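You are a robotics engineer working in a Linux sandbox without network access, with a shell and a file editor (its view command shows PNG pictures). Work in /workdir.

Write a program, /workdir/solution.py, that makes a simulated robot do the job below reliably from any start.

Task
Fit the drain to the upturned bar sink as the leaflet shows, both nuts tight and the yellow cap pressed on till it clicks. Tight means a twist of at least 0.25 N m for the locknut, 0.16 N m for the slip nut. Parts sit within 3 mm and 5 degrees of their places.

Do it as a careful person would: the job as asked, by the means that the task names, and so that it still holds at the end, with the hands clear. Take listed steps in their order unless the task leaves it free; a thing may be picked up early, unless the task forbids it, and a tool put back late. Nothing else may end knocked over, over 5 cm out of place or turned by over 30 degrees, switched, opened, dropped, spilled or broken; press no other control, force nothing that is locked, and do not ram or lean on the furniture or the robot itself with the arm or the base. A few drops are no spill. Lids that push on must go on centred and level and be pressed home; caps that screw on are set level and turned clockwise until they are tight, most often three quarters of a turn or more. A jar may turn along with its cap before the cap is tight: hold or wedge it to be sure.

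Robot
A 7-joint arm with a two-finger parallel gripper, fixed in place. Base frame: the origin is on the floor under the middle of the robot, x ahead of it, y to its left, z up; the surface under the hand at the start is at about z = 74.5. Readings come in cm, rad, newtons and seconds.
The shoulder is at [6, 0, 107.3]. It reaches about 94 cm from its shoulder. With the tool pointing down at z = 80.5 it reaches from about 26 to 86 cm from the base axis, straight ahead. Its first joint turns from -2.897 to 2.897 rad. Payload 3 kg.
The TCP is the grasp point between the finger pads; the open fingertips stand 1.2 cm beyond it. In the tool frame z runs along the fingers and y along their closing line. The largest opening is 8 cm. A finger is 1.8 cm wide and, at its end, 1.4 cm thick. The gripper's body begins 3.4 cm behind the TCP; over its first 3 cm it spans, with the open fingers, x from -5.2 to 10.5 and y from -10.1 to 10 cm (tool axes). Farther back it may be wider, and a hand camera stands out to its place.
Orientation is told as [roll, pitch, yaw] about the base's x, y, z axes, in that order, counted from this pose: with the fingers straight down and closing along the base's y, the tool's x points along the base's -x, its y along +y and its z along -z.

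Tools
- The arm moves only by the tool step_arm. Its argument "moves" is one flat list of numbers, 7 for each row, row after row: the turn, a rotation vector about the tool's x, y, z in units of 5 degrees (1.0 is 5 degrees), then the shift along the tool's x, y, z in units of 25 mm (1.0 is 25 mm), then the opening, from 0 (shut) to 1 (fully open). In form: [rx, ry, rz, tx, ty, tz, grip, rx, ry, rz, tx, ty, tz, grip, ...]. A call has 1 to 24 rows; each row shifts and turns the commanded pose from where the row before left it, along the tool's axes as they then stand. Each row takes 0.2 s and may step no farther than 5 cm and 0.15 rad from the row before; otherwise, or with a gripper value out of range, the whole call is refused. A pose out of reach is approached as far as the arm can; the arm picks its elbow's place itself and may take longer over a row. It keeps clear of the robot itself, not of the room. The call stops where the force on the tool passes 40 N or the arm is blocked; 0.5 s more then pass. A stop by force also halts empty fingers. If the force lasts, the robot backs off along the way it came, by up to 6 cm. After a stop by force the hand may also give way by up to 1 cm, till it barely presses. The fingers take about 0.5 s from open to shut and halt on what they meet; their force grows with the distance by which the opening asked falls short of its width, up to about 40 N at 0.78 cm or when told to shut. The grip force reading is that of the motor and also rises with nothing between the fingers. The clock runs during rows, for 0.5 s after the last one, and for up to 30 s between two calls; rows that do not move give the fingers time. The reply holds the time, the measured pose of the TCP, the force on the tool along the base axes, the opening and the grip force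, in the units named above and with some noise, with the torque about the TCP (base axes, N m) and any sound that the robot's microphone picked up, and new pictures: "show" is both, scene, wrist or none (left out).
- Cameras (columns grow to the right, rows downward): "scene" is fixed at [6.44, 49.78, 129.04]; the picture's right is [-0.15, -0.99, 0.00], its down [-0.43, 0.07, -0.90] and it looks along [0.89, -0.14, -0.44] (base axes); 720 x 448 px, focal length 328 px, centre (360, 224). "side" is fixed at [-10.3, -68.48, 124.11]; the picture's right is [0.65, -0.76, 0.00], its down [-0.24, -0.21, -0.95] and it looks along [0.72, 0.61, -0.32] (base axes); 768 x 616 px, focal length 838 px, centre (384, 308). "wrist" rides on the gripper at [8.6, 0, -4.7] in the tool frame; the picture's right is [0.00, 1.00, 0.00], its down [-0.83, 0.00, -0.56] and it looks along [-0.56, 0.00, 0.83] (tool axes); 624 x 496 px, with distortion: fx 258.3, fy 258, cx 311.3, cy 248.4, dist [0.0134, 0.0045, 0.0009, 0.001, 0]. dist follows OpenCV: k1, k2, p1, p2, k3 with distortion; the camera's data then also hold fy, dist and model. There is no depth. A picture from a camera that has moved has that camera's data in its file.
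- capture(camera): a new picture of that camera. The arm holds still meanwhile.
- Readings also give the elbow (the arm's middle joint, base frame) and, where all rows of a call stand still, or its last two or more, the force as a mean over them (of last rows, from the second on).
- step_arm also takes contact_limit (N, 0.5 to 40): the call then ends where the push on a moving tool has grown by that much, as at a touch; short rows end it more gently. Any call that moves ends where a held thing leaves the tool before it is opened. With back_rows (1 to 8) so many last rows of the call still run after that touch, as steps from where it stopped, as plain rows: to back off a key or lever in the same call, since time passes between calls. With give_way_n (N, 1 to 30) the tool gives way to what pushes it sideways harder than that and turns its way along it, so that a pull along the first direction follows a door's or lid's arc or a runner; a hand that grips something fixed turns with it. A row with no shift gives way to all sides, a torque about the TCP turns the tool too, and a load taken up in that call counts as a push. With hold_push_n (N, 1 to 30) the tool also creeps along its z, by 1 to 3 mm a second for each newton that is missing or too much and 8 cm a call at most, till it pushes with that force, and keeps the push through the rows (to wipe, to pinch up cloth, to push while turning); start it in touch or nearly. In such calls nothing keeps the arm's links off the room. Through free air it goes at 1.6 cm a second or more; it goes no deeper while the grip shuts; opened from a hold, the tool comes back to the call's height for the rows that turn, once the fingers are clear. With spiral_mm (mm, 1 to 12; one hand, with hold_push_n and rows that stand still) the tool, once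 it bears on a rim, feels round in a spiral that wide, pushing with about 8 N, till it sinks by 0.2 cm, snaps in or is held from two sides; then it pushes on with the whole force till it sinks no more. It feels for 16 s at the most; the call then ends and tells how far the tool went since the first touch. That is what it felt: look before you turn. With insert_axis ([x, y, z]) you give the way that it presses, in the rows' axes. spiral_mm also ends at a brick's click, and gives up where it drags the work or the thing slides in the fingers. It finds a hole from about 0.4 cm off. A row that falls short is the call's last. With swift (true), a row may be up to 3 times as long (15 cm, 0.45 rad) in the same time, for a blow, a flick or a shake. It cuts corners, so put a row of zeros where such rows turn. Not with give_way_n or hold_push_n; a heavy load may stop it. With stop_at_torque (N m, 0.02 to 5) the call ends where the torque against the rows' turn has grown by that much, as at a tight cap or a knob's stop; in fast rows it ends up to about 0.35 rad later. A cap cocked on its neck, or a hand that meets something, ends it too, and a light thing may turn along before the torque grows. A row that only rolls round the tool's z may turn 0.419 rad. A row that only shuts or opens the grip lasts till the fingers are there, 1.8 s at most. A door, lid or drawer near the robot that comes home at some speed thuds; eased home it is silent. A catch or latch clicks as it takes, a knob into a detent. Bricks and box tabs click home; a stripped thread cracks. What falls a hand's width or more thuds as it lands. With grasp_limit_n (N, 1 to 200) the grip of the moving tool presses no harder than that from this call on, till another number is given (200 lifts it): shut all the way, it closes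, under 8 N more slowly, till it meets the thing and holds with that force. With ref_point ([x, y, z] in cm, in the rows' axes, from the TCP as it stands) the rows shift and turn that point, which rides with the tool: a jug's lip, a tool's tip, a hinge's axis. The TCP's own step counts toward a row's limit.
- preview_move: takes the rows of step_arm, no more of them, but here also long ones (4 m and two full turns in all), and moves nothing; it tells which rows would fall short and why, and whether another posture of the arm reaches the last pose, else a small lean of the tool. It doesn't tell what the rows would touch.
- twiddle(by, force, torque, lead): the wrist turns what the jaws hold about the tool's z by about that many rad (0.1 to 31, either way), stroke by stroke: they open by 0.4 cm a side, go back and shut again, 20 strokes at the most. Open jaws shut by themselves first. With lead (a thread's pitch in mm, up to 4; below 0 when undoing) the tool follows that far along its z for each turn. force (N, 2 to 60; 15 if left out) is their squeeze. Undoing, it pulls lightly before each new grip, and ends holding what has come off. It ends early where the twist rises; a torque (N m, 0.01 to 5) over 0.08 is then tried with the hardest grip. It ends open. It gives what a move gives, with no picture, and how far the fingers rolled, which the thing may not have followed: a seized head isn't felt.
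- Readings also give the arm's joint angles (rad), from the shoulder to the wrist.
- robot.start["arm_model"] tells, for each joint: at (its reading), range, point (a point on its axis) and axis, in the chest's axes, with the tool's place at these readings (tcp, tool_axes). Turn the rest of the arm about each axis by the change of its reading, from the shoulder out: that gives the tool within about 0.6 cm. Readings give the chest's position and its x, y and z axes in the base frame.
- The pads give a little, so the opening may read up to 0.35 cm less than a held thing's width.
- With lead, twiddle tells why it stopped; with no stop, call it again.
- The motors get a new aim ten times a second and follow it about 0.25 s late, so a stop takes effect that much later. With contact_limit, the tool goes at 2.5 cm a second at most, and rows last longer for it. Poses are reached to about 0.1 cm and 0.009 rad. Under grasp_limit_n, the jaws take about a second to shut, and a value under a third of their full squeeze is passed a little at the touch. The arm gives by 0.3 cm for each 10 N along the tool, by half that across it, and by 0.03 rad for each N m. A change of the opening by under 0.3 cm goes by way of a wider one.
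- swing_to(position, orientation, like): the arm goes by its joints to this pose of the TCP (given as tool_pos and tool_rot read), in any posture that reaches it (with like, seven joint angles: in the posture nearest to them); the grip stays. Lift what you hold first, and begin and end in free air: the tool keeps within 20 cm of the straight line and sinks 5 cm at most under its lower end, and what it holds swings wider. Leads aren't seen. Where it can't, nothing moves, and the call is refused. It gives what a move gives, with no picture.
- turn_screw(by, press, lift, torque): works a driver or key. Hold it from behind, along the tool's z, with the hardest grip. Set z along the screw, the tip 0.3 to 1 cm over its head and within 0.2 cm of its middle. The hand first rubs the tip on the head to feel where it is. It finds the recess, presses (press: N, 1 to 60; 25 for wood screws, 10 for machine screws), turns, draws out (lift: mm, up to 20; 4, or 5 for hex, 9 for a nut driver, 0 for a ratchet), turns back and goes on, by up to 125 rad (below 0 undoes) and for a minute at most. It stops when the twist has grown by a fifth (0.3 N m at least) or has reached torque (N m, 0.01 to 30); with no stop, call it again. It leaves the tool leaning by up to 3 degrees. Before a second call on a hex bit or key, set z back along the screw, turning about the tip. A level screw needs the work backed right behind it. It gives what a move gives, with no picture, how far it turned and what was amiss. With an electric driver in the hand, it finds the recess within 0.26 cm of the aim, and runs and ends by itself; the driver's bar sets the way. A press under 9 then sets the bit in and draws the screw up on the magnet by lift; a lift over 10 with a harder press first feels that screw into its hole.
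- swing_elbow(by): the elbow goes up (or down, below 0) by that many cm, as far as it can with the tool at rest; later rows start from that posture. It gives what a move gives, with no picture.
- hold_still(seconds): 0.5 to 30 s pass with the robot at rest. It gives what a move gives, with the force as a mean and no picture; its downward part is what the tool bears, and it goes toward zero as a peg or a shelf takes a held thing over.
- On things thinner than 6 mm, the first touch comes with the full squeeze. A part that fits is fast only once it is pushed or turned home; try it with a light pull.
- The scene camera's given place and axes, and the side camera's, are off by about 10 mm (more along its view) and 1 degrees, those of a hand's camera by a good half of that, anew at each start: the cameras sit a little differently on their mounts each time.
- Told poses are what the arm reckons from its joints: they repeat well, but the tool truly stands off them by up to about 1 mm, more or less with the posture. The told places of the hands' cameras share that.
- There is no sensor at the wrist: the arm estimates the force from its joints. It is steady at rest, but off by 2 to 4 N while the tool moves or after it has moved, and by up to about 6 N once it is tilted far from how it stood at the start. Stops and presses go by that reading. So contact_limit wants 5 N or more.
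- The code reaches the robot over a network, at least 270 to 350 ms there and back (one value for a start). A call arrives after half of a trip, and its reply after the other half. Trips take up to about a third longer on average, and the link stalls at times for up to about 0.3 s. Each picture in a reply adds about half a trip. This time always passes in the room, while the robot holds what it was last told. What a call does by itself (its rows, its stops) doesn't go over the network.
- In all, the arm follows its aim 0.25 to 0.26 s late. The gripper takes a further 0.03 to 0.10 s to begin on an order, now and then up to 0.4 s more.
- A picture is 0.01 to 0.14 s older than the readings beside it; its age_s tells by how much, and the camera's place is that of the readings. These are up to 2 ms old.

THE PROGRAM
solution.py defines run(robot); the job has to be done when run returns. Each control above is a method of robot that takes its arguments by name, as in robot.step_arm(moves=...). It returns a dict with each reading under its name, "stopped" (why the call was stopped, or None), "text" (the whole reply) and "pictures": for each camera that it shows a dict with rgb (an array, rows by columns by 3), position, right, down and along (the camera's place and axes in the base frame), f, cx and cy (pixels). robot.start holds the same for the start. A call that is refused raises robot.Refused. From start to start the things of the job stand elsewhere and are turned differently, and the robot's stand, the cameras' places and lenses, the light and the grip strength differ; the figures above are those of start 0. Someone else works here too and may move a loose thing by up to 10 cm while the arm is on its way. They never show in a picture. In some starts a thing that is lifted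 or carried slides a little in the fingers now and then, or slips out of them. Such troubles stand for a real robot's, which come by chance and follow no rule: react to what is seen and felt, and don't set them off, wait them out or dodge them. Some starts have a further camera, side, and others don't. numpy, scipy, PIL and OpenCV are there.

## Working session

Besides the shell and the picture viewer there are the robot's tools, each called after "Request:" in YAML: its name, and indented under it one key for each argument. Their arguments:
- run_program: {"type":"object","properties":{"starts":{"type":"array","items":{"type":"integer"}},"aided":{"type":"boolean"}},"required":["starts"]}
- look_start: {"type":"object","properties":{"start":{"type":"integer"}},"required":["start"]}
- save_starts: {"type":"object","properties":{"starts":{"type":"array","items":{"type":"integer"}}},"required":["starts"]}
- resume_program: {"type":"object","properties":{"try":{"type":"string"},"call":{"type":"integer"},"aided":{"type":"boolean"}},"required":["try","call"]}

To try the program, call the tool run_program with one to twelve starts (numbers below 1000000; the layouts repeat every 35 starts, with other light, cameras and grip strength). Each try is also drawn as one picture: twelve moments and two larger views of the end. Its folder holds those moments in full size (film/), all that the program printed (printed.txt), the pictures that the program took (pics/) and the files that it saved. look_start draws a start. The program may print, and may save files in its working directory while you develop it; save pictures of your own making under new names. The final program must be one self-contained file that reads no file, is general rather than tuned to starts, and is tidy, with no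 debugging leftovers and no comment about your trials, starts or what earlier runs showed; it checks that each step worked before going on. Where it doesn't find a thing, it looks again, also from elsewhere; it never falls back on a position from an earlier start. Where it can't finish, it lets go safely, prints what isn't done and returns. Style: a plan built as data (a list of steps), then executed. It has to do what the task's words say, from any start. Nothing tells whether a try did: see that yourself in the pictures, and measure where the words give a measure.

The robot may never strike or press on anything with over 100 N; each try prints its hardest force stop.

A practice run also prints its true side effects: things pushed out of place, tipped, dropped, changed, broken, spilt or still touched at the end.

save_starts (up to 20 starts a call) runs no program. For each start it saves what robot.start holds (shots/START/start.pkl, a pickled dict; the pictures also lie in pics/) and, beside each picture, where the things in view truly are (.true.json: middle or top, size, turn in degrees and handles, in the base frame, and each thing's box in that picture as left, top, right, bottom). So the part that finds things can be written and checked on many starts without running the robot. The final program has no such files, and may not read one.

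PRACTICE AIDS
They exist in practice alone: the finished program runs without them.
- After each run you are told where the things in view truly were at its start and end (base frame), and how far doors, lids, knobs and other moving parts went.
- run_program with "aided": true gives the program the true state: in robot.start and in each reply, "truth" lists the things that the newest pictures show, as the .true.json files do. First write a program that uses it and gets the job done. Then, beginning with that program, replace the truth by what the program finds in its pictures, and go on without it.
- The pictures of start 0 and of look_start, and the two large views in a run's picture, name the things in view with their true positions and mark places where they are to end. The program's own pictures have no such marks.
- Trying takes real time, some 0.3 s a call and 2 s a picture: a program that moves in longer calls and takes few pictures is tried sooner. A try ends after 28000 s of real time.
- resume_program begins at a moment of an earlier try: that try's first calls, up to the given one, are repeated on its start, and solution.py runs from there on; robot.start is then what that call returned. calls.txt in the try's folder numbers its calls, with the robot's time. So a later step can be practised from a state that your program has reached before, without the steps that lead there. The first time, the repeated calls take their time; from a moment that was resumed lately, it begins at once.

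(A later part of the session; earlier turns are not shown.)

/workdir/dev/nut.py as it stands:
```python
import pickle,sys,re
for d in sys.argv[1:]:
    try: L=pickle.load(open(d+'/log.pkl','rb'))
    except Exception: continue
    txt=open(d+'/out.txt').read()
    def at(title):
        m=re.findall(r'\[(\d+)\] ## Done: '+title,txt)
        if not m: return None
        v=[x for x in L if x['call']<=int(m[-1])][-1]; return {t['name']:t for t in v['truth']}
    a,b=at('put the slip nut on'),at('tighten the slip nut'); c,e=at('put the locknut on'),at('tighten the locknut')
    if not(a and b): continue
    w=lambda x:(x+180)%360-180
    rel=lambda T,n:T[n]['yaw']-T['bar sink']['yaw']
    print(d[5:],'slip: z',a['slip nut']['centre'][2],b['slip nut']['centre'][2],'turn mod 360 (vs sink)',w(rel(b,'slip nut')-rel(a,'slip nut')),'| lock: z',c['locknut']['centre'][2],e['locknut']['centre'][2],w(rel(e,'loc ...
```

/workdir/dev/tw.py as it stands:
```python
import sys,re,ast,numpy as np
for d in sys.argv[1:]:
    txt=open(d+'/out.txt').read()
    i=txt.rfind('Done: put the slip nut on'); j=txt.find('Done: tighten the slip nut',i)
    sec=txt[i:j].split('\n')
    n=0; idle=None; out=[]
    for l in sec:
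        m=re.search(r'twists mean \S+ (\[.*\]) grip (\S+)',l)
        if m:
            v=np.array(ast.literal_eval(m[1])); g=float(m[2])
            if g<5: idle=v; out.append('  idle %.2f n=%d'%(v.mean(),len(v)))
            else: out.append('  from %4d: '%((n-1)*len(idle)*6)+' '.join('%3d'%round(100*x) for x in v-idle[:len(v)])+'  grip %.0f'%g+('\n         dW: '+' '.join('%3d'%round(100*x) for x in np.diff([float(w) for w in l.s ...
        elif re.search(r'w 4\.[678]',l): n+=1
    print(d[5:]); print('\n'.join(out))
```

Request:
run_program:
  starts: [726,727,728,729,730,731,732,733,734]
  aided: true

```text
start 726: the program ran to its end; ended at 1084 s after 483 calls; force stops 0; side effects: none; picture: runs/050_start726/film.png
truly, at the start (base frame, cm): rubber gasket middle [59.5, 27.0, 76.6], turned -90.0 degrees; friction ring middle [69.0, 27.0, 76.6], turned -90.0 degrees; flanged washer middle [68.8, -23.6, 75.9], turned -17.0 degrees; tailpiece middle [49.0, -2.2, 78.7], turned 74.0 degrees; locknut middle [68.9, 46.0, 75.0], turned -78.0 degrees; slip nut middle [65.1, -11.2, 76.6], turned -64.0 degrees; test cap middle [51.4, -16.8, 75.3], turned 67.0 degrees; bar sink middle [67.0, 8.0, 82.9], turned -90.0 degrees; sink jig board middle [67.0, 8.0, 75.7], turned -90.0 degrees
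truly, at the end (base frame, cm): rubber gasket middle [67.0, 7.9, 86.6], turned -94.0 degrees; friction ring middle [67.1, 8.1, 86.9], turned -94.0 degrees; flanged washer middle [67.1, 8.0, 90.5], turned -3.0 degrees; tailpiece middle [67.2, 8.0, 94.4], turned 73.0 degrees; locknut middle [67.1, 8.0, 87.5], turned -85.0 degrees; slip nut middle [67.1, 8.0, 89.9], turned -61.0 degrees; test cap middle [67.2, 8.0, 98.2], turned 68.0 degrees; bar sink middle [67.1, 8.0, 82.9], turned -93.0 degrees; sink jig board middle [67.1, 8.0, 75.7], turned -90.0 degrees
Setback (put the locknut on): the part slipped out of the fingers

start 727: the program ran to its end; ended at 1088 s after 466 calls; force stops 0; side effects: none; picture: runs/050_start727/film.png
truly, at the start (base frame, cm): rubber gasket middle [54.5, 17.0, 76.6], turned -90.0 degrees; friction ring middle [64.0, 17.0, 76.6], turned -90.0 degrees; flanged washer middle [74.5, -35.6, 75.1], turned -40.0 degrees; tailpiece middle [63.7, -27.0, 79.9], turned 179.0 degrees; locknut middle [58.9, 37.0, 75.0], turned 117.0 degrees; slip nut middle [68.0, -19.3, 76.6], turned -101.0 degrees; test cap middle [58.0, -37.7, 75.3], turned -29.0 degrees
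truly, at the end (base frame, cm): rubber gasket middle [61.9, -2.0, 86.6], turned -93.0 degrees; friction ring middle [61.8, -2.0, 86.9], turned -93.0 degrees; flanged washer middle [61.9, -2.0, 90.5], turned -41.0 degrees; tailpiece middle [61.9, -2.0, 94.4], turned 180.0 degrees; locknut middle [61.9, -2.0, 87.5], turned 110.0 degrees; slip nut middle [61.9, -2.0, 89.9], turned -81.0 degrees; test cap middle [61.9, -2.0, 98.3], turned -30.0 degrees; bar sink middle [61.9, -2.0, 82.9], turned -93.0 degrees; sink jig board middle [61.9, -2.0, 75.7], turned -90.0 degrees
Setback (have the slip nut within reach): the slip nut is no longer where it was seen

start 728: the program ran to its end; ended at 1051 s after 466 calls; force stops 0; side effects: none; picture: runs/050_start728/film.png
truly, at the start (base frame, cm): rubber gasket middle [59.5, 27.0, 76.6], turned -90.0 degrees; friction ring middle [69.0, 27.0, 76.6], turned -90.0 degrees; flanged washer middle [43.7, 7.1, 75.1], turned 103.0 degrees; tailpiece middle [65.9, -7.9, 79.9], turned -109.0 degrees; locknut middle [43.1, 23.3, 75.0], turned 0.0 degrees; slip nut middle [60.9, -24.2, 76.2], turned -15.0 degrees; test cap middle [65.2, -16.6, 76.5], turned -35.0 degrees
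truly, at the end (base frame, cm): rubber gasket middle [67.1, 8.0, 86.6], turned -93.0 degrees; friction ring middle [67.0, 7.9, 86.9], turned -86.0 degrees; flanged washer middle [67.1, 8.0, 90.5], turned 108.0 degrees; tailpiece middle [67.1, 8.0, 94.4], turned -109.0 degrees; locknut middle [67.0, 8.0, 87.5], turned -10.0 degrees; slip nut middle [67.0, 8.0, 89.9], turned -20.0 degrees; test cap middle [67.1, 8.0, 98.2], turned -14.0 degrees; bar sink middle [67.0, 8.0, 82.9], turned -93.0 degrees; sink jig board middle [67.0, 8.0, 75.7], turned -90.0 degrees

start 729: the program ran to its end; ended at 1000 s after 462 calls; force stops 0; side effects: none; picture: runs/050_start729/film.png
truly, at the start (base frame, cm): rubber gasket middle [54.5, 7.0, 76.6], turned -90.0 degrees; friction ring middle [64.0, 7.0, 76.6], turned -90.0 degrees; flanged washer middle [75.4, -38.6, 76.3], turned -85.0 degrees; tailpiece middle [74.1, -27.7, 79.9], turned 158.0 degrees; locknut middle [65.8, 19.6, 76.0], turned -12.0 degrees; slip nut middle [48.6, -38.8, 76.6], turned -52.0 degrees; test cap middle [47.1, -31.0, 76.0], turned 5.0 degrees; bar sink middle [62.0, -12.0, 82.9], turned -90.0 degrees; sink jig board middle [62.0, -12.0, 75.7], turned -90.0 degrees
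truly, at the end (base frame, cm): rubber gasket middle [61.9, -12.1, 86.6], turned -89.0 degrees; flanged washer middle [62.0, -12.1, 90.5], turned -87.0 degrees; tailpiece middle [62.0, -12.1, 94.4], turned 158.0 degrees; locknut middle [62.0, -12.1, 87.5], turned -25.0 degrees; slip nut middle [62.0, -12.1, 89.9], turned -66.0 degrees; test cap middle [62.0, -12.1, 98.3], turned 19.0 degrees; bar sink middle [62.0, -12.1, 82.9], turned -93.0 degrees; sink jig board middle [62.0, -12.1, 75.7], turned -90.0 degrees

start 730: the program ran to its end; ended at 1178 s after 528 calls; force stops 0; side effects: none; picture: runs/050_start730/film.png
truly, at the start (base frame, cm): rubber gasket middle [44.2, 54.1, 76.6], turned -45.0 degrees; friction ring middle [50.9, 60.8, 76.6], turned -45.0 degrees; flanged washer middle [80.4, 18.9, 76.0], turned -137.0 degrees; tailpiece middle [86.4, 41.3, 79.9], turned 101.0 degrees; locknut middle [33.6, 55.9, 76.2], turned 74.0 degrees; slip nut middle [80.5, 33.7, 76.6], turned -113.0 degrees; test cap middle [56.6, 29.1, 75.3], turned -22.0 degrees
truly, at the end (base frame, cm): rubber gasket middle [62.9, 45.8, 86.6], turned -42.0 degrees; friction ring middle [62.9, 45.9, 86.9], turned -49.0 degrees; flanged washer middle [62.9, 45.9, 90.5], turned -134.0 degrees; tailpiece middle [62.9, 45.9, 94.4], turned 132.0 degrees; locknut middle [62.9, 45.9, 87.5], turned 66.0 degrees; slip nut middle [62.9, 45.9, 89.9], turned -117.0 degrees; test cap middle [62.9, 45.9, 98.3], turned -22.0 degrees; bar sink middle [62.9, 45.9, 82.9], turned -48.0 degrees

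start 731: the program ran to its end; ended at 1105 s after 486 calls; force stops 0; side effects: none; picture: runs/050_start731/film.png
truly, at the start (base frame, cm): rubber gasket middle [54.5, 27.0, 76.6], turned -90.0 degrees; friction ring middle [64.0, 27.0, 76.6], turned -90.0 degrees; flanged washer middle [40.6, 7.7, 75.1], turned 154.0 degrees; tailpiece middle [40.9, -9.0, 76.2], turned 93.0 degrees; locknut middle [56.1, 38.4, 76.2], turned 37.0 degrees; slip nut middle [49.3, -18.3, 76.6], turned -144.0 degrees; test cap middle [73.7, -14.0, 76.5], turned 28.0 degrees; bar sink middle [62.0, 8.0, 82.9], turned -90.0 degrees; sink jig board middle [62.0, 8.0, 75.7], turned -90.0 degrees
truly, at the end (base frame, cm): rubber gasket middle [61.8, 7.9, 86.6], turned -96.0 degrees; friction ring middle [61.9, 7.9, 86.9], turned -93.0 degrees; flanged washer middle [61.9, 8.0, 90.5], turned 169.0 degrees; tailpiece middle [61.9, 8.0, 94.4], turned -27.0 degrees; locknut middle [61.9, 7.9, 87.5], turned 19.0 degrees; slip nut middle [61.9, 7.9, 89.9], turned -115.0 degrees; test cap middle [61.9, 8.0, 98.3], turned 28.0 degrees; bar sink middle [61.9, 7.9, 82.9], turned -93.0 degrees; sink jig board middle [61.9, 7.9, 75.7], turned -90.0 degrees

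start 732: the program ran to its end; ended at 1045 s after 467 calls; force stops 0; side effects: none; picture: runs/050_start732/film.png
truly, at the start (base frame, cm): rubber gasket middle [54.5, 22.0, 76.6], turned -90.0 degrees; friction ring middle [64.0, 22.0, 76.6], turned -90.0 degrees; flanged washer middle [50.0, -26.6, 76.3], turned -85.0 degrees; tailpiece middle [45.4, -7.5, 78.7], turned 94.0 degrees; locknut middle [63.2, 33.8, 76.2], turned 97.0 degrees; slip nut middle [44.3, 4.9, 75.4], turned 83.0 degrees; test cap middle [44.6, -14.2, 75.3], turned 118.0 degrees
truly, at the end (base frame, cm): rubber gasket middle [62.0, 3.0, 86.6], turned -81.0 degrees; friction ring middle [61.9, 2.9, 86.9], turned -93.0 degrees; flanged washer middle [62.0, 2.9, 90.5], turned -85.0 degrees; tailpiece middle [62.0, 2.9, 94.4], turned 93.0 degrees; locknut middle [62.0, 2.9, 87.5], turned 77.0 degrees; slip nut middle [62.0, 2.9, 89.9], turned 82.0 degrees; test cap middle [62.0, 2.9, 98.2], turned 118.0 degrees; bar sink middle [62.0, 2.9, 82.9], turned -93.0 degrees; sink jig board middle [62.0, 2.9, 75.7], turned -90.0 degrees

start 733: the program ran to its end; ended at 1300 s after 550 calls; force stops 0; side effects: none; picture: runs/050_start733/film.png
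truly, at the start (base frame, cm): rubber gasket middle [30.1, 61.2, 76.6], turned -45.0 degrees; friction ring middle [36.8, 67.9, 76.6], turned -45.0 degrees; flanged washer middle [64.3, 36.7, 76.3], turned -33.0 degrees; tailpiece middle [72.1, 46.3, 79.9], turned 102.0 degrees; locknut middle [26.4, 73.9, 76.2], turned -130.0 degrees; slip nut middle [72.8, 30.7, 76.1], turned 86.0 degrees; test cap middle [69.6, 23.2, 75.3], turned -57.0 degrees
truly, at the end (base frame, cm): rubber gasket middle [48.7, 52.8, 86.6], turned -49.0 degrees; friction ring middle [48.8, 52.9, 86.9], turned -48.0 degrees; flanged washer middle [48.7, 52.9, 90.5], turned -2.0 degrees; tailpiece middle [48.7, 52.9, 94.4], turned 132.0 degrees; locknut middle [48.7, 52.8, 87.5], turned -146.0 degrees; slip nut middle [48.7, 52.8, 89.9], turned 88.0 degrees; test cap middle [48.7, 52.9, 98.2], turned -57.0 degrees; bar sink middle [48.7, 52.8, 82.9], turned -48.0 degrees
Setback (put the rubber gasket on): the rubber gasket lies where the hand cannot take it
Setback (put the rubber gasket on): the rubber gasket lies where the hand cannot take it
Setback (put the rubber gasket on): the rubber gasket lies where the hand cannot take it
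Setback (put the locknut on): the part slipped out of the fingers

start 734: the program ran to its end; ended at 1017 s after 445 calls; force stops 0; side effects: none; picture: runs/050_start734/film.png
truly, at the start (base frame, cm): rubber gasket middle [54.5, 22.0, 76.6], turned -90.0 degrees; friction ring middle [64.0, 22.0, 76.6], turned -90.0 degrees; flanged washer middle [49.1, -14.3, 76.3], turned -172.0 degrees; tailpiece middle [73.6, -15.1, 79.9], turned -36.0 degrees; locknut middle [62.3, 32.7, 76.2], turned -91.0 degrees; slip nut middle [64.2, -16.3, 76.6], turned -98.0 degrees; test cap middle [73.3, -26.8, 76.5], turned 80.0 degrees; bar sink middle [62.0, 3.0, 82.9], turned -90.0 degrees; sink jig board middle [62.0, 3.0, 75.7], turned -90.0 degrees
truly, at the end (base frame, cm): rubber gasket middle [62.2, 2.9, 86.6], turned -92.0 degrees; friction ring middle [62.2, 3.0, 86.9], turned -88.0 degrees; flanged washer middle [62.2, 3.0, 90.5], turned -174.0 degrees; tailpiece middle [62.2, 2.9, 94.4], turned -36.0 degrees; locknut middle [62.1, 3.0, 87.5], turned -101.0 degrees; slip nut middle [62.1, 3.0, 89.9], turned -99.0 degrees; test cap middle [62.2, 2.9, 98.2], turned 79.0 degrees; bar sink middle [62.1, 3.0, 82.9], turned -93.0 degrees; sink jig board middle [62.1, 3.0, 75.7], turned -90.0 degrees
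Setback (put the slip nut on): the slip nut is no longer where it was seen
```

```bash
cd /workdir; python3 dev/nut.py runs/050_start*; python3 dev/tw.py runs/050_start*; dev/brief runs/050_start*
```

```text
050_start726 slip: z 90.6 89.9 turn mod 360 (vs sink) 0.0 | lock: z 88.4 87.5 -7.0 | sink -93.0 -93.0 strokes 16
050_start727 slip: z 90.6 89.9 turn mod 360 (vs sink) -1.0 | lock: z 88.4 87.5 -7.0 | sink -93.0 -93.0 strokes 16
050_start728 slip: z 90.6 89.9 turn mod 360 (vs sink) 0.0 | lock: z 88.4 87.5 -8.0 | sink -92.0 -93.0 strokes 17
050_start729 slip: z 90.6 89.9 turn mod 360 (vs sink) 0.0 | lock: z 88.4 87.5 -7.0 | sink -93.0 -93.0 strokes 17
050_start730 slip: z 90.6 89.9 turn mod 360 (vs sink) -1.0 | lock: z 88.4 87.5 -6.0 | sink -48.0 -48.0 strokes 20
050_start731 slip: z 90.6 89.9 turn mod 360 (vs sink) -1.0 | lock: z 88.4 87.5 -8.0 | sink -93.0 -93.0 strokes 16
050_start732 slip: z 90.6 89.9 turn mod 360 (vs sink) 0.0 | lock: z 88.4 87.5 -10.0 | sink -93.0 -93.0 strokes 16
050_start733 slip: z 90.6 89.9 turn mod 360 (vs sink) -1.0 | lock: z 88.4 87.5 -8.0 | sink -48.0 -48.0 strokes 16
050_start734 slip: z 90.6 89.9 turn mod 360 (vs sink) 0.0 | lock: z 88.4 87.5 -8.0 | sink -93.0 -93.0 strokes 16
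050_start726
  idle 0.18 n=12
  from  936: -33 -14 -18  13   9  33   2  15   9   9   8   5  grip 26
         dW:   0   0   3   0   0   0   0   0   0   0   0   0
  from 1008: -10  10  -6  19  -8  20   6  25  11  19  21  25  grip 26
         dW:   0   0   0   0   0   0   0   0   0   0   0   0
  from 1080:  25   4  42  64  39  27  61  47  27   2  grip 23
         dW:   0   0  -3   3   3  -3  -3   6   0  -6
050_start727
  idle -0.50 n=12
  from  936:  -7   4  -7   4  -3  -4   7 -16   4   2  -5   1  grip 23
         dW:   0   0   0   0   0   0   0   0   0   0   0   0
  from 1008:  -6  -9 -12  -4   5  10  29  -7  14  14  38  45  grip 25
         dW:   0   0   0   0   0   0   0   0   0   0   0   0
  from 1080:  67  54  13  19  62  34  grip 25
         dW:   0   5   0  -2  -3   5
050_start728
  idle -0.05 n=12
  from  936:  -6   1  -9 -17 -10   2  -2 -13   6  -6  -2   3  grip 23
         dW:   0   0   0   0   0   0   0   0   0   0   0   0
  idle -0.03 n=12
  from 1008: -30  -6  -5  22   2  13   2  -6  -3   8   9  17  grip 23
         dW:   0   0   0   0   0   0   0   0   0   0   0   2
  from 1080:  15  31  17  56  37  10 -10  31   7  24  22  37  grip 23
         dW:   6   0  -6   1   5  -2  -4   3   3  -3  -3   4
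  from 1152:  10  24  25  46  grip 23
         dW:   5   0  -5   0
050_start729
  idle -0.21 n=12
  from  936:  -7  52  18 -13 -12  -7  10  37   9  27  19 -19  grip 20
         dW:  -3   0   0   0   0   0   0   0   0   0   0   0
  from 1008: -18  16  -8  -3   7  -5  -3   5   9  14  39  15  grip 22
         dW:   0   0   0   0   0   0   0   0   0   0   0   2
  from 1080:  24  52  16  17  36  14  -7  -4  35  49  13  28  grip 21
         dW:   0   6   0  -6   3   3  -3  -3   3   3  -3  -3
  from 1152:  33  58  grip 21
         dW:   3   3
050_start730
  idle 0.37 n=10
  from  960: -10  12  10  10  27 -15  17   4  16  33  grip 23
         dW:   0   0   0   0   0   0   0   0   0   0
  from 1020: -35  18   1  -6   9  12  28  14  34  27  grip 22
         dW:   0   0   0   0   0   0   0   0   0   0
  from 1080:  48  40  25  15  52  43  13  42  37  42  grip 25
         dW:   3   3  -3  -3   3   3  -3  -3   3   3
  from 1140:  48  76   3  29  grip 23
         dW:   5   3   0  -6
050_start731
  idle 0.16 n=12
  from  936:  -2   7  -6 -14  12  -5  12   4   2  16  -3  17  grip 27
         dW:   0   0   0   0   0   0   0   0   0   0   0   0
  from 1008:  -2 -15   1 -15  16 -12 -20  18   8  24  17  20  grip 27
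         dW:   0   0   0   0   0   0   0   0   0   0   0   0
  from 1080:  77  31   7  -8  60  49  grip 27
         dW:   0   6   0  -6   3   3
050_start732
  idle 0.34 n=12
  from  936: -12 -17  18  25  17   7   1 -13 -33  -3  15   3  grip 23
         dW:   0   0   0   0   0   0   0   0   0  -2   0   0
  from 1008:  -4  -7  16  24  13   6  17 -23  -9   6  27  22  grip 25
         dW:   0   0   0   0   0   0   0   0   0   0   0   0
  from 1080:   9  28  39  34  80  34  58  15  grip 24
         dW:   0   3   2  -3  -2   5   0  -7
050_start733
  idle -0.04 n=12
  from  864:  -6   7  -6  -7   9 -17  -2  10  -5  -1   8  17  grip 26
         dW:   0   0   0   0   0   0   0   0   0   0   0   0
  from  936:   6  10  -5   9 -13 -22 -10 -26  -4  12  11  -2  grip 26
         dW:   0   0   0   0   0   0   0   0   0   0   0   0
  from 1008:  17  25 -11  -3   7 -12  -5  12  23  13  20  42  grip 26
         dW:   0   0   0   0   0   0   0   0   0   0   0   0
  from 1080:  59  43  32  26  18  11  23  76  49  grip 26
         dW:   0   3   0  -3   3   0  -3  -4   7
050_start734
  idle 0.28 n=12
  from  936: -10   0 -31  -8  -5  13 -13  -3 -14 -15  38  -7  grip 20
         dW:   0   0   0   0   0   0   0   0   0   0   0   0
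  from 1008: -23   2 -31 -10 -11  -9  -8 -10 -11   9  39   8  grip 20
         dW:   0   0   0   0   0   0   0   0   0   0   0   0
  from 1080:  37  68  18  43  66  37  10 -19  grip 20
         dW:  -2   4   3  -5  -2   4   2  -4
050_start726 fin.sink:18 fin.part:12 put.rubb:50 hav.gask:19 put.fric:32 put.lock:61(lock !the_part_slipped_out_of_the_ ? lock) tig.lock:24 put.flan:32 sta.tail:30 put.slip:32 tig.slip:129 put.cap:28 pre.clic:15 tak.clea:1 END sim 1084 s, cpu 130 s, pics 83
050_start727 fin.sink:18 fin.part:13 hav.slip:41(nut !the_slip_nut_is_no_longer_wh ? nut) put.rubb:49 put.fric:32 put.lock:28 tig.lock:24 put.flan:32 sta.tail:24 put.slip:34 tig.slip:126 put.cap:29 pre.clic:15 tak.clea:1 END sim 1088 s, cpu 122 s, pics 80
050_start728 fin.sink:16 fin.part:12 put.rubb:42 put.fric:32 put.lock:28 tig.lock:21 put.flan:48(wash wash) sta.tail:29 put.slip:29 tig.slip:156 put.cap:34 pre.clic:18 tak.clea:1 END sim 1051 s, cpu 115 s, pics 73
050_start729 fin.sink:18 fin.part:12 hav.cap:24 put.rubb:47 put.fric:28 put.lock:36 tig.lock:23 put.flan:32 sta.tail:26 put.slip:35(? nut) tig.slip:135 put.cap:30 pre.clic:15 tak.clea:1 END sim 1000 s, cpu 117 s, pics 78
050_start730 fin.sink:16 fin.part:12 hav.slip:25 put.rubb:54 put.fric:29 put.lock:31 tig.lock:23 put.flan:56(wash/24 wash) sta.tail:55(tail/72 tail) put.slip:29 tig.slip:151 put.cap:31 pre.clic:15 tak.clea:1 END sim 1177 s, cpu 121 s, pics 81
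050_start731 fin.sink:18 fin.part:12 put.rubb:54 hav.gask:16 put.fric:30 put.lock:29 tig.lock:21 put.flan:50(wash/12 wash) sta.tail:58(tail/96 tail) put.slip:30 tig.slip:125 put.cap:31 pre.clic:11 tak.clea:1 END sim 1105 s, cpu 136 s, pics 81
050_start732 fin.sink:18 fin.part:13 put.rubb:72(gask/0.0s gask/0.0s gask/0.0) hav.gask:15 put.fric:33 put.lock:25 tig.lock:23 put.flan:32 sta.tail:32 put.slip:27 tig.slip:126 put.cap:32 pre.clic:17 tak.clea:2 END sim 1044 s, cpu 138 s, pics 76
050_start733 fin.sink:16 fin.part:12 put.rubb:107(!the_rubber_gasket_lies_where !the_rubber_gasket_lies_where !the_rubber_gasket_lies_where gask/0.0s gask/0.0s gask/0.0s gask/0.0) put.fric:32 put.lock:46(lock !the_part_slipped_out_of_the_ lock) tig.lock:23 put.flan:33 sta.tail:57(tail/12 tail) put.slip:28 tig.slip:141 put.cap:32 pre.clic:22 tak.clea:1 END sim 1300 s, cpu 322 s, pics 88
050_start734 fin.sink:18 fin.part:13 put.rubb:45 put.fric:33 put.lock:29 tig.lock:19 put.flan:32 sta.tail:32 put.slip:46(nut !the_slip_nut_is_no_longer_wh ? nut) tig.slip:126 put.cap:31 pre.clic:20 tak.clea:1 END sim 1017 s, cpu 118 s, pics 76
```

```bash
cd /workdir; W=200 dev/sec 050_start733 "find the parts" "gasket lie flat" all | head -120
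```

```text
[28] ## Done: find the parts
[28] ## Done: have the slip nut within reach
[28] ## Done: have the cap within reach
[32] inspect rubber gasket q 0.67 [30.08, 61.02, 76.37] tilt 4.7 ERR [-0.02, -0.18, -0.23] truetilt 0
[32] ## Setback (put the rubber gasket on): the rubber gasket lies where the hand cannot take it
[34]   . [27.92, 60.03, 83.97] F [-1.5, 2.5, -0.8] Tz 0.05 w 8.0
[38] inspect rubber gasket q 0.66 [30.09, 61.04, 76.38] tilt 3.8 ERR [-0.01, -0.16, -0.22] truetilt 0
[38] ## Setback (put the rubber gasket on): the rubber gasket lies where the hand cannot take it
[40]   . [26.06, 52.5, 79.68] F [-1.8, 0.5, 1.7] Tz -0.08 w 8.0
[44] inspect rubber gasket q 0.72 [30.09, 61.0, 76.43] tilt 3.1 ERR [-0.01, -0.2, -0.17] truetilt 0
[44] ## Setback (put the rubber gasket on): the rubber gasket lies where the hand cannot take it
[46]   . [27.9, 60.0, 83.82] F [-1.0, 0.5, 0.0] Tz -0.02 w 8.0
[50] inspect rubber gasket q 0.72 [30.06, 61.01, 76.5] tilt 1.3 ERR [-0.04, -0.19, -0.1] truetilt 0
[50] take rubber gasket [30.06, 63.6, 77.79] slant 0.0 shallow True open 1.4 tooltilt 1
[52]   . [30.24, 63.62, 82.75] F [-1.7, 0.4, -0.4] Tz 0.04 w 1.41
[58] recheck q 0.72 [30.04, 63.64, 77.77]
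[59]   . [30.0, 63.59, 77.83] F [0.0, 0.1, 0.0] Tz 0.05 w 1.41 TOUCH
[61]   . [30.0, 63.63, 77.82] F [-0.4, 0.1, 2.0] Tz 0.07 w 0.58
[64] let go rubber gasket foot [26.14, 61.09, 76.32]
[65]   . [26.07, 63.68, 77.81] F [-0.4, -0.1, -1.1] Tz 0.03 w 1.57
[68]   . [26.23, 63.67, 82.82] F [-2.4, -0.4, -1.3] Tz 0.0 w 7.97
[72] inspect rubber gasket q 0.88 [26.06, 60.91, 76.19] tilt 10.4 ERR [-0.04, -0.19, -0.21] truetilt 11
[72] take rubber gasket [25.94, 58.33, 77.08] slant 0.0 shallow True open 1.4 tooltilt 10
[74]   . [25.1, 58.36, 81.98] F [-1.3, 0.4, 0.3] Tz -0.06 w 1.38
[80] recheck q 0.84 [25.96, 58.39, 77.1]
[84]   . [25.93, 58.35, 76.99] F [-0.9, -0.6, 3.5] Tz -0.01 w 0.58
[87] let go rubber gasket foot [26.94, 58.87, 76.35]
[88]   . [26.75, 56.29, 77.27] F [-1.0, 1.3, -0.5] Tz 0.1 w 1.6
[91]   . [25.79, 56.27, 82.26] F [-1.9, 1.4, -0.8] Tz 0.06 w 8.0
[95] inspect rubber gasket q 0.90 [26.84, 58.81, 76.19] tilt 11.6 ERR [0.04, -0.19, -0.21] truetilt 12
[95] take rubber gasket [28.06, 56.52, 77.04] slant 0.0 shallow True open 1.4 tooltilt 12
[97]   . [27.27, 55.96, 81.97] F [1.6, 1.7, -1.4] Tz 0.15 w 1.34
[99] recheck q 0.80 [28.09, 56.55, 77.06]
[100]   . [28.05, 56.58, 77.03] F [0.1, -1.2, -1.0] Tz 0.07 w 1.34 TOUCH
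[102]   . [28.09, 56.55, 77.03] F [1.5, -2.8, 1.7] Tz 0.08 w 0.54
[105] let go rubber gasket foot [26.2, 60.78, 76.38]
[106]   . [27.38, 58.46, 77.46] F [-0.2, 0.0, -0.1] Tz 0.12 w 1.6
[109]   . [26.6, 57.96, 82.31] F [-2.0, 0.0, -0.4] Tz 0.03 w 7.97
[113] inspect rubber gasket q 0.88 [26.14, 60.69, 76.23] tilt 10.1 ERR [0.04, -0.11, -0.17] truetilt 11
[113] take rubber gasket [26.71, 58.2, 77.12] slant 0.0 shallow False open 1.4 tooltilt 10
[115]   . [25.83, 58.17, 82.04] F [0.4, -1.6, -0.6] Tz -0.1 w 1.34
[117] recheck q 0.82 [26.72, 58.2, 77.12]
[119]   . [26.71, 58.18, 77.19] F [-0.2, -1.6, -0.2] Tz -0.09 w 0.54
[123] hold q 0.89 [0.01, -2.58, 1.03] [-0.01, 0.01, -1.0] [48.72, 52.74, 93.26] tilt 1.0 ERR [0.02, -0.16, -0.24] truetilt 1
[123] aim q 0.85 [48.83, 52.95, 90.02]
[127] let go rubber gasket foot [48.79, 52.98, 90.23]
[128]   . [49.46, 50.49, 91.28] F [-0.8, -0.8, -1.9] Tz 0.09 w 1.63
[131]   . [49.54, 50.48, 96.06] F [0.1, 0.2, -1.7] Tz 0.05 w 7.97
[135] inspect rubber gasket q 0.79 [48.76, 52.92, 86.48] tilt 0.4 ERR [-0.04, -0.08, -0.12] truetilt 0
[135] ## Done: put the rubber gasket on
[135] ## Done: have the gasket lie flat
```

```bash
cd /workdir; head -12 runs/050_start733/out.txt | cut -c1-220; cat src/j_hand.py
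```

```text
[16] calib 7 q 0.87 [48.79, 52.92, 85.89] [48.8, 53.0, 82.9] [0.31, 0.38, -0.21, -0.0, 0.0, 0.01]
[16] leaflet ([45.98, 93.84, -0.0], -45) {'centre': [48.5, 91.7, 87.8], 'yaw': -46.0}
[16] ## Done: find the sink
[28] cands friction ring | 0.89/409 [36.77, 67.78, 76.4] tilt 1.7 ERR [-0.03, -0.12, -0.2] truetilt 0
[28] cands flanged washer | 0.73/199 [64.23, 36.56, 76.17] tilt 1.9 ERR [-0.07, -0.14, -0.13] truetilt 0 | 0.72/197 [64.23, 36.56, 76.18] tilt 2.8 ERR [-0.07, -0.14, -0.12] truetilt 0
[28] cands yellow cap | 0.93/154 [69.54, 23.1, 75.2] tilt 0.7 ERR [-0.06, -0.1, -0.1] truetilt 0 | 0.49/8 [48.4, 52.55, 87.33] tilt 46.3 ERR [-21.2, 29.35, 12.03] truetilt 0
[28] cands rubber gasket | 0.87/499 [30.03, 61.08, 76.49] tilt 0.6 ERR [-0.07, -0.12, -0.11] truetilt 0
[28] cands slip nut | 0.85/192 [72.8, 30.57, 75.97] tilt 18.0 ERR [0.0, -0.13, -0.13] truetilt 17 | 0.74/9 [54.08, 51.01, 87.18] tilt 170.2 ERR [-18.72, 20.31, 11.08] truetilt 17
[28] cands locknut | 0.85/353 [26.37, 73.8, 76.02] tilt 0.4 ERR [-0.03, -0.1, -0.18] truetilt 0
[28] cands tailpiece | 0.81/159 [72.02, 46.17, 79.89] tilt 0.1 ERR [-0.08, -0.13, -0.01] truetilt 0
[28] ## Done: find the parts
[28] ## Done: have the slip nut within reach


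# ---------------------------------------------------------------- taking and laying down

WALL = 2.58                              # from the gasket's middle to that of its wall
SLANTS = (0, 12, -12, 24, -24, 36, 48, -36, 60, -48, 72, 84, -60, -72, -84, *range(96, 265, 12))


@dataclass(frozen=True)
class Grasp:
    """A part between the fingers: its pose in the tool's frame has its y along the closing line."""
    tool: Pose
    hold: Pose
    opening: float
    slant: float                         # of the tool against the part's axis, in degrees
    shallow: bool                        # the fingertips stand on what the part lies on
    leeway: float
    cost: float


@dataclass(frozen=True)
class Slide:
    """A part that cannot be taken where it lies is drawn to where it can."""
    tool: Pose
    pull: np.ndarray
    end: Pose


class Hand:
    """Chooses grasps, takes parts up and lays them down."""

    def __init__(self, eye):
        self.eye, self.pilot, self.arm = eye, eye.pilot, eye.arm
        self.gripped = None              # the hold when the fingers shut, or after the part last slid

    @property
    def room(self):
        return self.pilot.room

    def grasp_at(self, part, pose, yaw, slant, side):
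        """The deepest grasp from this direction, or None."""
        pinch = Pose(np.array([0, side, part.pinch]), DOWN @ turn(Y * deg(slant)))
        pinch = pose @ Pose(np.zeros(3), turn(Z * deg(yaw))) @ pinch
        if pinch.axis[2] > -0.3 or not self.pilot.leeway(pinch.back(TIP)):
            return None
        for spare in (0.8,) if side else (2.2, 1.2, 0.7):
            opening = min(8.0, part.width + spare)
            fingers = np.vstack([*finger_points(opening), *finger_points(part.width)])
            for depth in np.arange(part.depth, -0.16, -0.08):
                tool = pinch.back(TIP - depth)
                shallow = part.thin and depth < 0.35
                if self.room.gap(tool(fingers), part) > (-0.06 if shallow else 0.03 if part.thin else 0.1):
                    break
            else:
                continue
            beside = min(1.0, self.room.gap(tool.back(1.0)(fingers), part))
            above = min(self.room.gap(tool.back(d)(hand_points(opening)), part) for d in (2.5, 5))
            body = min(1.5, above, self.room.gap(tool(HAND), part))
            if body > 0.5:
                leeway = min(4.0, self.pilot.leeway(tool), self.pilot.leeway(tool.back(5)))
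                cost = (4 * (part.depth - depth) - beside - body - 0.3 * spare + 3 / max(leeway, 0.1)
                        + 0.12 * norm(rotvec(self.arm.pose.R.T @ tool.R)))
                alike = pose @ Pose(np.zeros(3), turn(Z * deg(60 * round(yaw / 60) if part.flats else yaw)))
                return Grasp(tool, tool.inverse @ alike, opening, slant, shallow, leeway, cost)
        return None

    def best_grasp(self, part, pose, yaws, slants, leeway):
        sides = (-WALL, WALL) if part is GASKET else (0,)
        grasps = filter(None, (self.grasp_at(part, pose, *way) for way in grid(yaws, slants, sides)))
        return min((grasp for grasp in grasps if grasp.leeway > leeway), key=lambda grasp: grasp.cost, default=None)

    def tilt_left(self, part, slant):
        """How near to upright a part that is held at this slant can be laid on flat ground, in degrees."""
        hold = Pose(Z * part.pinch, DOWN @ turn(Y * deg(slant))).back(TIP - min(part.depth, 0.8)).inverse
        for tilt in sorted(range(-180, 180, 12), key=abs):
            tool = Pose(np.zeros(3), DOWN @ turn(Y * deg(slant + tilt)))
            if tool.axis[2] < -0.1 and tool(HAND)[:, 2].min() > tool(hold(part.hull))[:, 2].min() + 0.6:
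                return tilt
        return 180

    def choose(self, part, pose, slants=SLANTS):
        """The best grasp that the arm reaches, straight if it can be; or None."""
        for slant in sorted(slants, key=lambda slant: abs(self.tilt_left(part, slant))):
            grasp = self.best_grasp(part, pose, range(0, 360, 60 if part.flats else 15), [slant], 1.3)
            if grasp:
                return grasp
        if part is GASKET or slants is not SLANTS:
            return None
        by_the_tips = replace(part, pinch=max(part.pinch, part.height - 0.9), depth=0.1, width=2 * part.radius)
        with self.room.supposing(without=[part]):
            return self.best_grasp(by_the_tips, pose, range(0, 360, 10), range(6, 73, 6), 0.7)

    def is_handy(self, part, pose):
        """Whether the part, alone there, can be taken straight even when the tailpiece stands on the drain."""
        with self.room.supposing(without=PARTS, stack=SEATS[CAP].entry):
            return self.choose(part, pose, slants=(0,)) is not None

    def shifts(self, part, pose):
        """Level shifts that take the part, past everything, to where it can be taken; the best first."""
        room, hull, middle = self.room, pose(part.hull), pose(part.middle)
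        level = align(pose.axis, Z) @ pose.R if angle(pose.axis, Z) < deg(50) else pose.R
        shifts = np.array([length * turn(Z * deg(way))[:, 0] for length, way in grid((4, 6, 8, 11), range(0, 360, 15))])
        cost = (np.linalg.norm(middle + shifts - self.arm.chain.shoulder, axis=1) + np.linalg.norm(shifts, axis=1) / 2
                - np.minimum(room.gaps(middle + shifts + 6 * Z, part), 6))
        ends = []
        for shift in shifts[np.argsort(cost)]:
            swept = hull + np.linspace(0, 1, 11)[:, None, None] * shift
            ground = room.ground(swept[..., :2])
            if (np.ptp(ground[-1]) == 0 and abs(ground[-1, 0] - hull[:, 2].min()) < 0.4
                    and ground.max() <= ground[0].max()
                    and min(block.distance(np.vstack(swept[1:])).min() for block in room.obstacles(part)) > 0.3):
                ends.append((shift, np.r_[(middle + shift)[:2], ground[-1, 0] + part.height / 2]))
        for slants in (SLANTS[:3], SLANTS):
            for shift, end in ends:
                with room.supposing(without=PARTS):
                    grasp = self.choose(part, Pose(end - level @ part.middle, level), slants)
                if grasp:
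                    yield shift

    def margin(self, tool, part):
        """What the shut hand has to spare at this pose, with its tips in the part."""
        leeway = self.pilot.leeway(tool) - 0.3
        if leeway < 0:
            return leeway
        return min(leeway, self.room.gap(tool.shifted(Z * 0.8)(hand_points(0)), part), self.room.gap(tool(HAND)))

    def plan_slide(self, part, pose):
        """How to hook a corner of the shut fingertips into the part and draw it along; or None."""
        middle, fingers, hooks = pose(part.middle), np.vstack(finger_points(0)), []
        point = np.r_[middle[:2], max(middle[2] + part.height / 2 - 0.6, self.room.ground(middle[:2]))]
        for yaw, slant, roll in np.radians(grid(range(-80, 81, 10), range(0, 61, 6), range(0, 360, 10))):
            attitude = turn(Z * (self.arm.chain.bearing(point) + yaw)) @ DOWN @ turn(Y * -slant) @ turn(Z * roll)
            tips = fingers @ attitude.T
            tool = Pose(point - tips[tips[:, 2] < tips[:, 2].min() + 0.05].mean(0), attitude)
            margin = self.margin(tool, part)
            if margin > 0.4:
                hooks.append((abs(slant - deg(25)) - margin, tool))
        for shift in self.shifts(part, pose) if hooks else ():
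            pull = shift + unit(shift) * max(part.core[0] - 1.0, 0)
            for _, tool in sorted(hooks, key=lambda hook: hook[0])[:200]:
                if all(self.margin(step, part) > 0.4
                       for step in tool.towards(tool.shifted(pull), 2.0) + [tool.shifted(Z * 3)]):
                    return Slide(tool, pull, pose.shifted(shift))
        return None

    def way_to(self, part, pose):
        """The best grasp, or else slide, and the neighbour that has to go first to make room; each may be None."""
        others = {other: place for other, place in self.room.parts.items()
                  if other is not part and not other.thin and norm(place.p - pose.p) < 20}
        for slants, sliding in (((0,), False), (SLANTS, False), (SLANTS, True)):
            for other in (None, *sorted(others, key=lambda other: norm(others[other].p - pose.p))):
                with self.room.supposing(without=[other]):
                    way = self.plan_slide(part, pose) if sliding else self.choose(part, pose, slants)
                if way and (not other or self.choose(other, others[other], slants)):
                    return way, other
        return None, None

    def slide(self, part, way):
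        arm = self.arm
        self.pilot.travel(way.tool.shifted(Z * 3 + way.pull / 4))
        arm.grip(0, 10)
        arm.settle(way.tool.shifted(Z * 1.2))
        if arm.feel(way.tool.shifted(-Z * 0.1)):
            arm.nudge(-Z * 0.08)
        arm.follow(arm.pose.towards(arm.pose.shifted(way.pull), 0.5), contact_limit=9)
        arm.go(arm.pose.shifted(Z * 4), step=1.5)
        arm.grip(8.0, rest=0)
        self.room.parts[part] = way.end

    def take(self, part, grasp):
        """Go to the part, see that it is still there, grip it and lift it a little."""
        arm = self.arm
        self.pilot.travel(grasp.tool.back(5))
        arm.grip(grasp.opening, rest=1)
        seen = fit([self.eye.shoot()], part, grasp.tool @ grasp.hold,
                   (0.2, 0.2, 0.04, 0.015, 0.015, 0.03), (8, 5, 3, 2, 2))
        if seen.quality < 0.4:
            raise Setback(f"the {part.name} is no longer where it was seen")
        goal = grasp.tool.shifted(seen.pose(part.middle) - (grasp.tool @ grasp.hold)(part.middle))
        hold = goal.inverse @ seen.pose
        arm.settle(goal.back(TIP + 0.4 - hold(part.hull)[:, 2].min()))
        self.descend(goal, grasp.shallow)
        hold = arm.pose.inverse @ seen.pose
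        if part is GASKET and grasp.shallow:
            arm.nudge(0.05 * goal.axis)
            arm.grip(0.4, part.force, rest=4)
        else:
            arm.grip(0, part.force, rest=5)
        if not part.width - 0.35 < arm.width < part.width + 1.0:
            arm.grip(grasp.opening)
            raise Setback(f"the fingers missed the {part.name}")
        self.gripped = Pose(hold.p * [1, 0, 1] + grasp.hold.p * Y, hold.R)
        arm.held, arm.hold = part, self.gripped
        del self.room.parts[part]

    def descend(self, goal, to_touch):
        """Creep down along the tool, to the goal or to the ground just under it."""
        deepest = goal.back(-0.25 if to_touch else 0)
        for _ in range(3):
            touched = self.arm.feel(deepest)
            short = (deepest.p - self.arm.pose.p) @ goal.axis
            if to_touch and not touched and short > 0.1:
                self.arm.nudge(-short * goal.axis)
            if not touched or short < 0.2 + 0.25 * to_touch:
                return
        raise Setback("the fingers met something on their way down")

    def lift(self, height=4.0):
        self.arm.go(self.arm.pose.shifted(Z * 0.8), step=0.4)
        self.arm.go(self.arm.pose.shifted(Z * (height - 0.8)), step=1.6)

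    def measure(self, view):
        """See how the part now sits in the fingers."""
        arm, part = self.arm, self.arm.held
        guess, spread = view.tool @ self.gripped, (0.2, 0.04, 0.12, 0.01, 0.03, 0.01)
        if part is GASKET:
            spread = (0.3, 0.15, 0.2, 0.1, 0.1, 0.01)
        found = fit([view], part, guess, spread, (8, 5, 3, 2, 2))
        if found.quality < 0.7:
            rough = home_in([view], part, guess, (0.4, 0.05, 0.4, spread[3], 0.2, 0), (10, 7, 5, 3, 2, 1))
            slid = fit([view], part, rough, spread)
            if slid.quality > found.quality + 0.2:
                found, self.gripped = slid, view.tool.inverse @ slid.pose
        if found.quality < 0.35 or arm.width < part.width - 0.35:
            raise Setback(f"the {part.name} is not in the fingers as it should be")
        arm.hold = view.tool.inverse @ found.pose

    @property
    def slant(self):
        """Of the tool against the held part's axis, in degrees."""
        return math.degrees(math.atan2(self.arm.hold.axis[0], -self.arm.hold.axis[2]))

    def holding_at(self, foot, tilt=0):
        """A tool pose in reach that has the held part there, with little turn of the wrist; or None."""
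        attitudes = [turn(Z * deg(yaw)) @ DOWN @ turn(Y * deg(self.slant + tilt)) for yaw in range(0, 360, 15)]
        for attitude in sorted(attitudes, key=lambda attitude: norm(rotvec(self.arm.pose.R.T @ attitude))):
            tool = Pose(foot - attitude @ self.arm.hold.p, attitude)
            if self.room.gap(tool(HAND)) > 0.5 and self.pilot.reaches(tool, tool.shifted(Z * 5)):
                return tool
        return None

    def free_spots(self, part, for_tool=None):
        """Level places near the jig with room round them, the nearest and easiest first."""
        spots = self.room.jig(grid(np.arange(-20, 11, 2.0), np.arange(-28, 29, 2.0), [0]))
        spots[:, 2] = self.room.ground(spots[:, :2])
        rim = self.room.ground(spots[:, None, :2] + circle(part.radius + 1.5, 0, 0.7)[0][:, :2])
        spots = spots[(rim == spots[:, 2:]).all(1) & (spots[:, 2] < PEG)]
        crowding = np.maximum(8 - self.room.gaps(spots + Z * 8), 0)
        for other, pose in self.room.parts.items():
            crowding += np.maximum(11 - np.linalg.norm(spots - pose(other.middle), axis=1), 0)
        for point in (for_tool.back(d).p for d in (0, 6, 12)) if for_tool else ():
            crowding += np.maximum(14 - np.linalg.norm(spots - point, axis=1), 0)
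        reach = np.linalg.norm((spots - self.arm.chain.shoulder)[:, :2], axis=1)
        cost = (np.linalg.norm(spots - self.arm.pose.p, axis=1) + 8 * crowding
                + 3 * np.maximum(reach - 68, 0) + 3 * np.maximum(42 - reach, 0))
        return spots[np.argsort(cost)]

    def lay_down(self, for_tool=None):
        """Lay the held part on a free spot, as upright as the hand allows, and out of that tool pose's way."""
        arm, part = self.arm, self.arm.held
        first, more = self.tilt_left(part, self.slant), -math.copysign(12, self.slant)
        for tilt in (first, first + more, first + 2 * more):
            lowest = (part.hull @ turn(Y * deg(tilt)).T)[:, 2].min()
            for spot in self.free_spots(part, for_tool)[:40]:
                tool = self.holding_at(spot - Z * lowest, tilt)
                if tool and self.is_handy(part, Pose(spot)):
                    self.pilot.travel(tool.shifted(Z * 4))
                    with suppress(Setback):
                        self.measure(self.eye.shoot())
                    points = np.vstack([arm.hold(part.hull), *finger_points(arm.width)])
                    goal = arm.pose.shifted(Z * (spot[2] - arm.pose(points)[:, 2].min()))
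                    arm.go(goal.shifted(Z * 0.8), step=1.5)
                    arm.feel(goal.shifted(-Z * 0.15))
                    return self.let_go()
        raise Failure(f"there is no place to lay the {part.name} down")

    def leaning_place(self, middle):
        """A step close by on which the gasket would lean so that it can be taken deeply."""
        room = self.room
        steps = [(u + 3.9 * math.cos(a), v + 3.9 * math.sin(a), PEG + 0.15)
                 for u, v in PEGS[:1] for a in np.radians(np.arange(30, 211, 5))]
        steps += [(u, v, BOARD) for u in (-14.9, 14.9) for v in range(-28, 29, 2) if abs(v) > 17]
        steps += [(u, v, BOARD) for u in range(-10, 11, 2) for v in (-32.4, 32.4)]
        places = room.jig(np.array(steps))
        cost = (np.linalg.norm(places - middle, axis=1) + np.abs((places - middle) @ self.arm.pose.R[:, 1]) / 4
                - 3 * np.minimum(room.gaps(places + 5 * Z), 4))
        places = places[np.argsort(cost)]
        for place, *leaning in zip(places, *resting_poses(room, GASKET, places[:, :2], np.eye(3))):
            grasp = norm(place - middle) > 2.0 and self.choose(GASKET, Pose(*leaning), slants=(0,))
            if grasp and not grasp.shallow:
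                return place
        return places[0]

    def lean_gasket(self):
        """Shift the barely held gasket onto a step; if it slips on the way, it is looked for there."""
        arm = self.arm
        middle = (arm.pose @ arm.hold).p
        goal = arm.pose.shifted(self.leaning_place(middle) - middle)
        with suppress(Slipped):
            arm.go(arm.pose.shifted(Z * 0.4), step=0.2)
            if norm(goal.p - arm.pose.p) < 4.5:
                arm.go(goal.at_height(arm.pose.p[2]), step=1.0)
                arm.go(goal.shifted(-Z * 0.25), step=0.25)
            else:
                self.lift(2.0)
                self.pilot.travel(goal.shifted(Z * 2.0))
                arm.feel(goal)
        self.let_go()

    def let_go(self, back=5.0):
        """Open the fingers, and draw them away."""
        arm, part = self.arm, self.arm.held
        self.room.parts[part] = arm.pose @ arm.hold
        arm.grip(1.6 if part is GASKET else min(8.0, arm.width + 1.8), rest=3)
        arm.held = None
        arm.go(arm.pose.back(1.5), step=0.75)
        arm.go(arm.pose.back(back - 1.5), step=2.5)
        arm.grip(8.0, rest=0)
```

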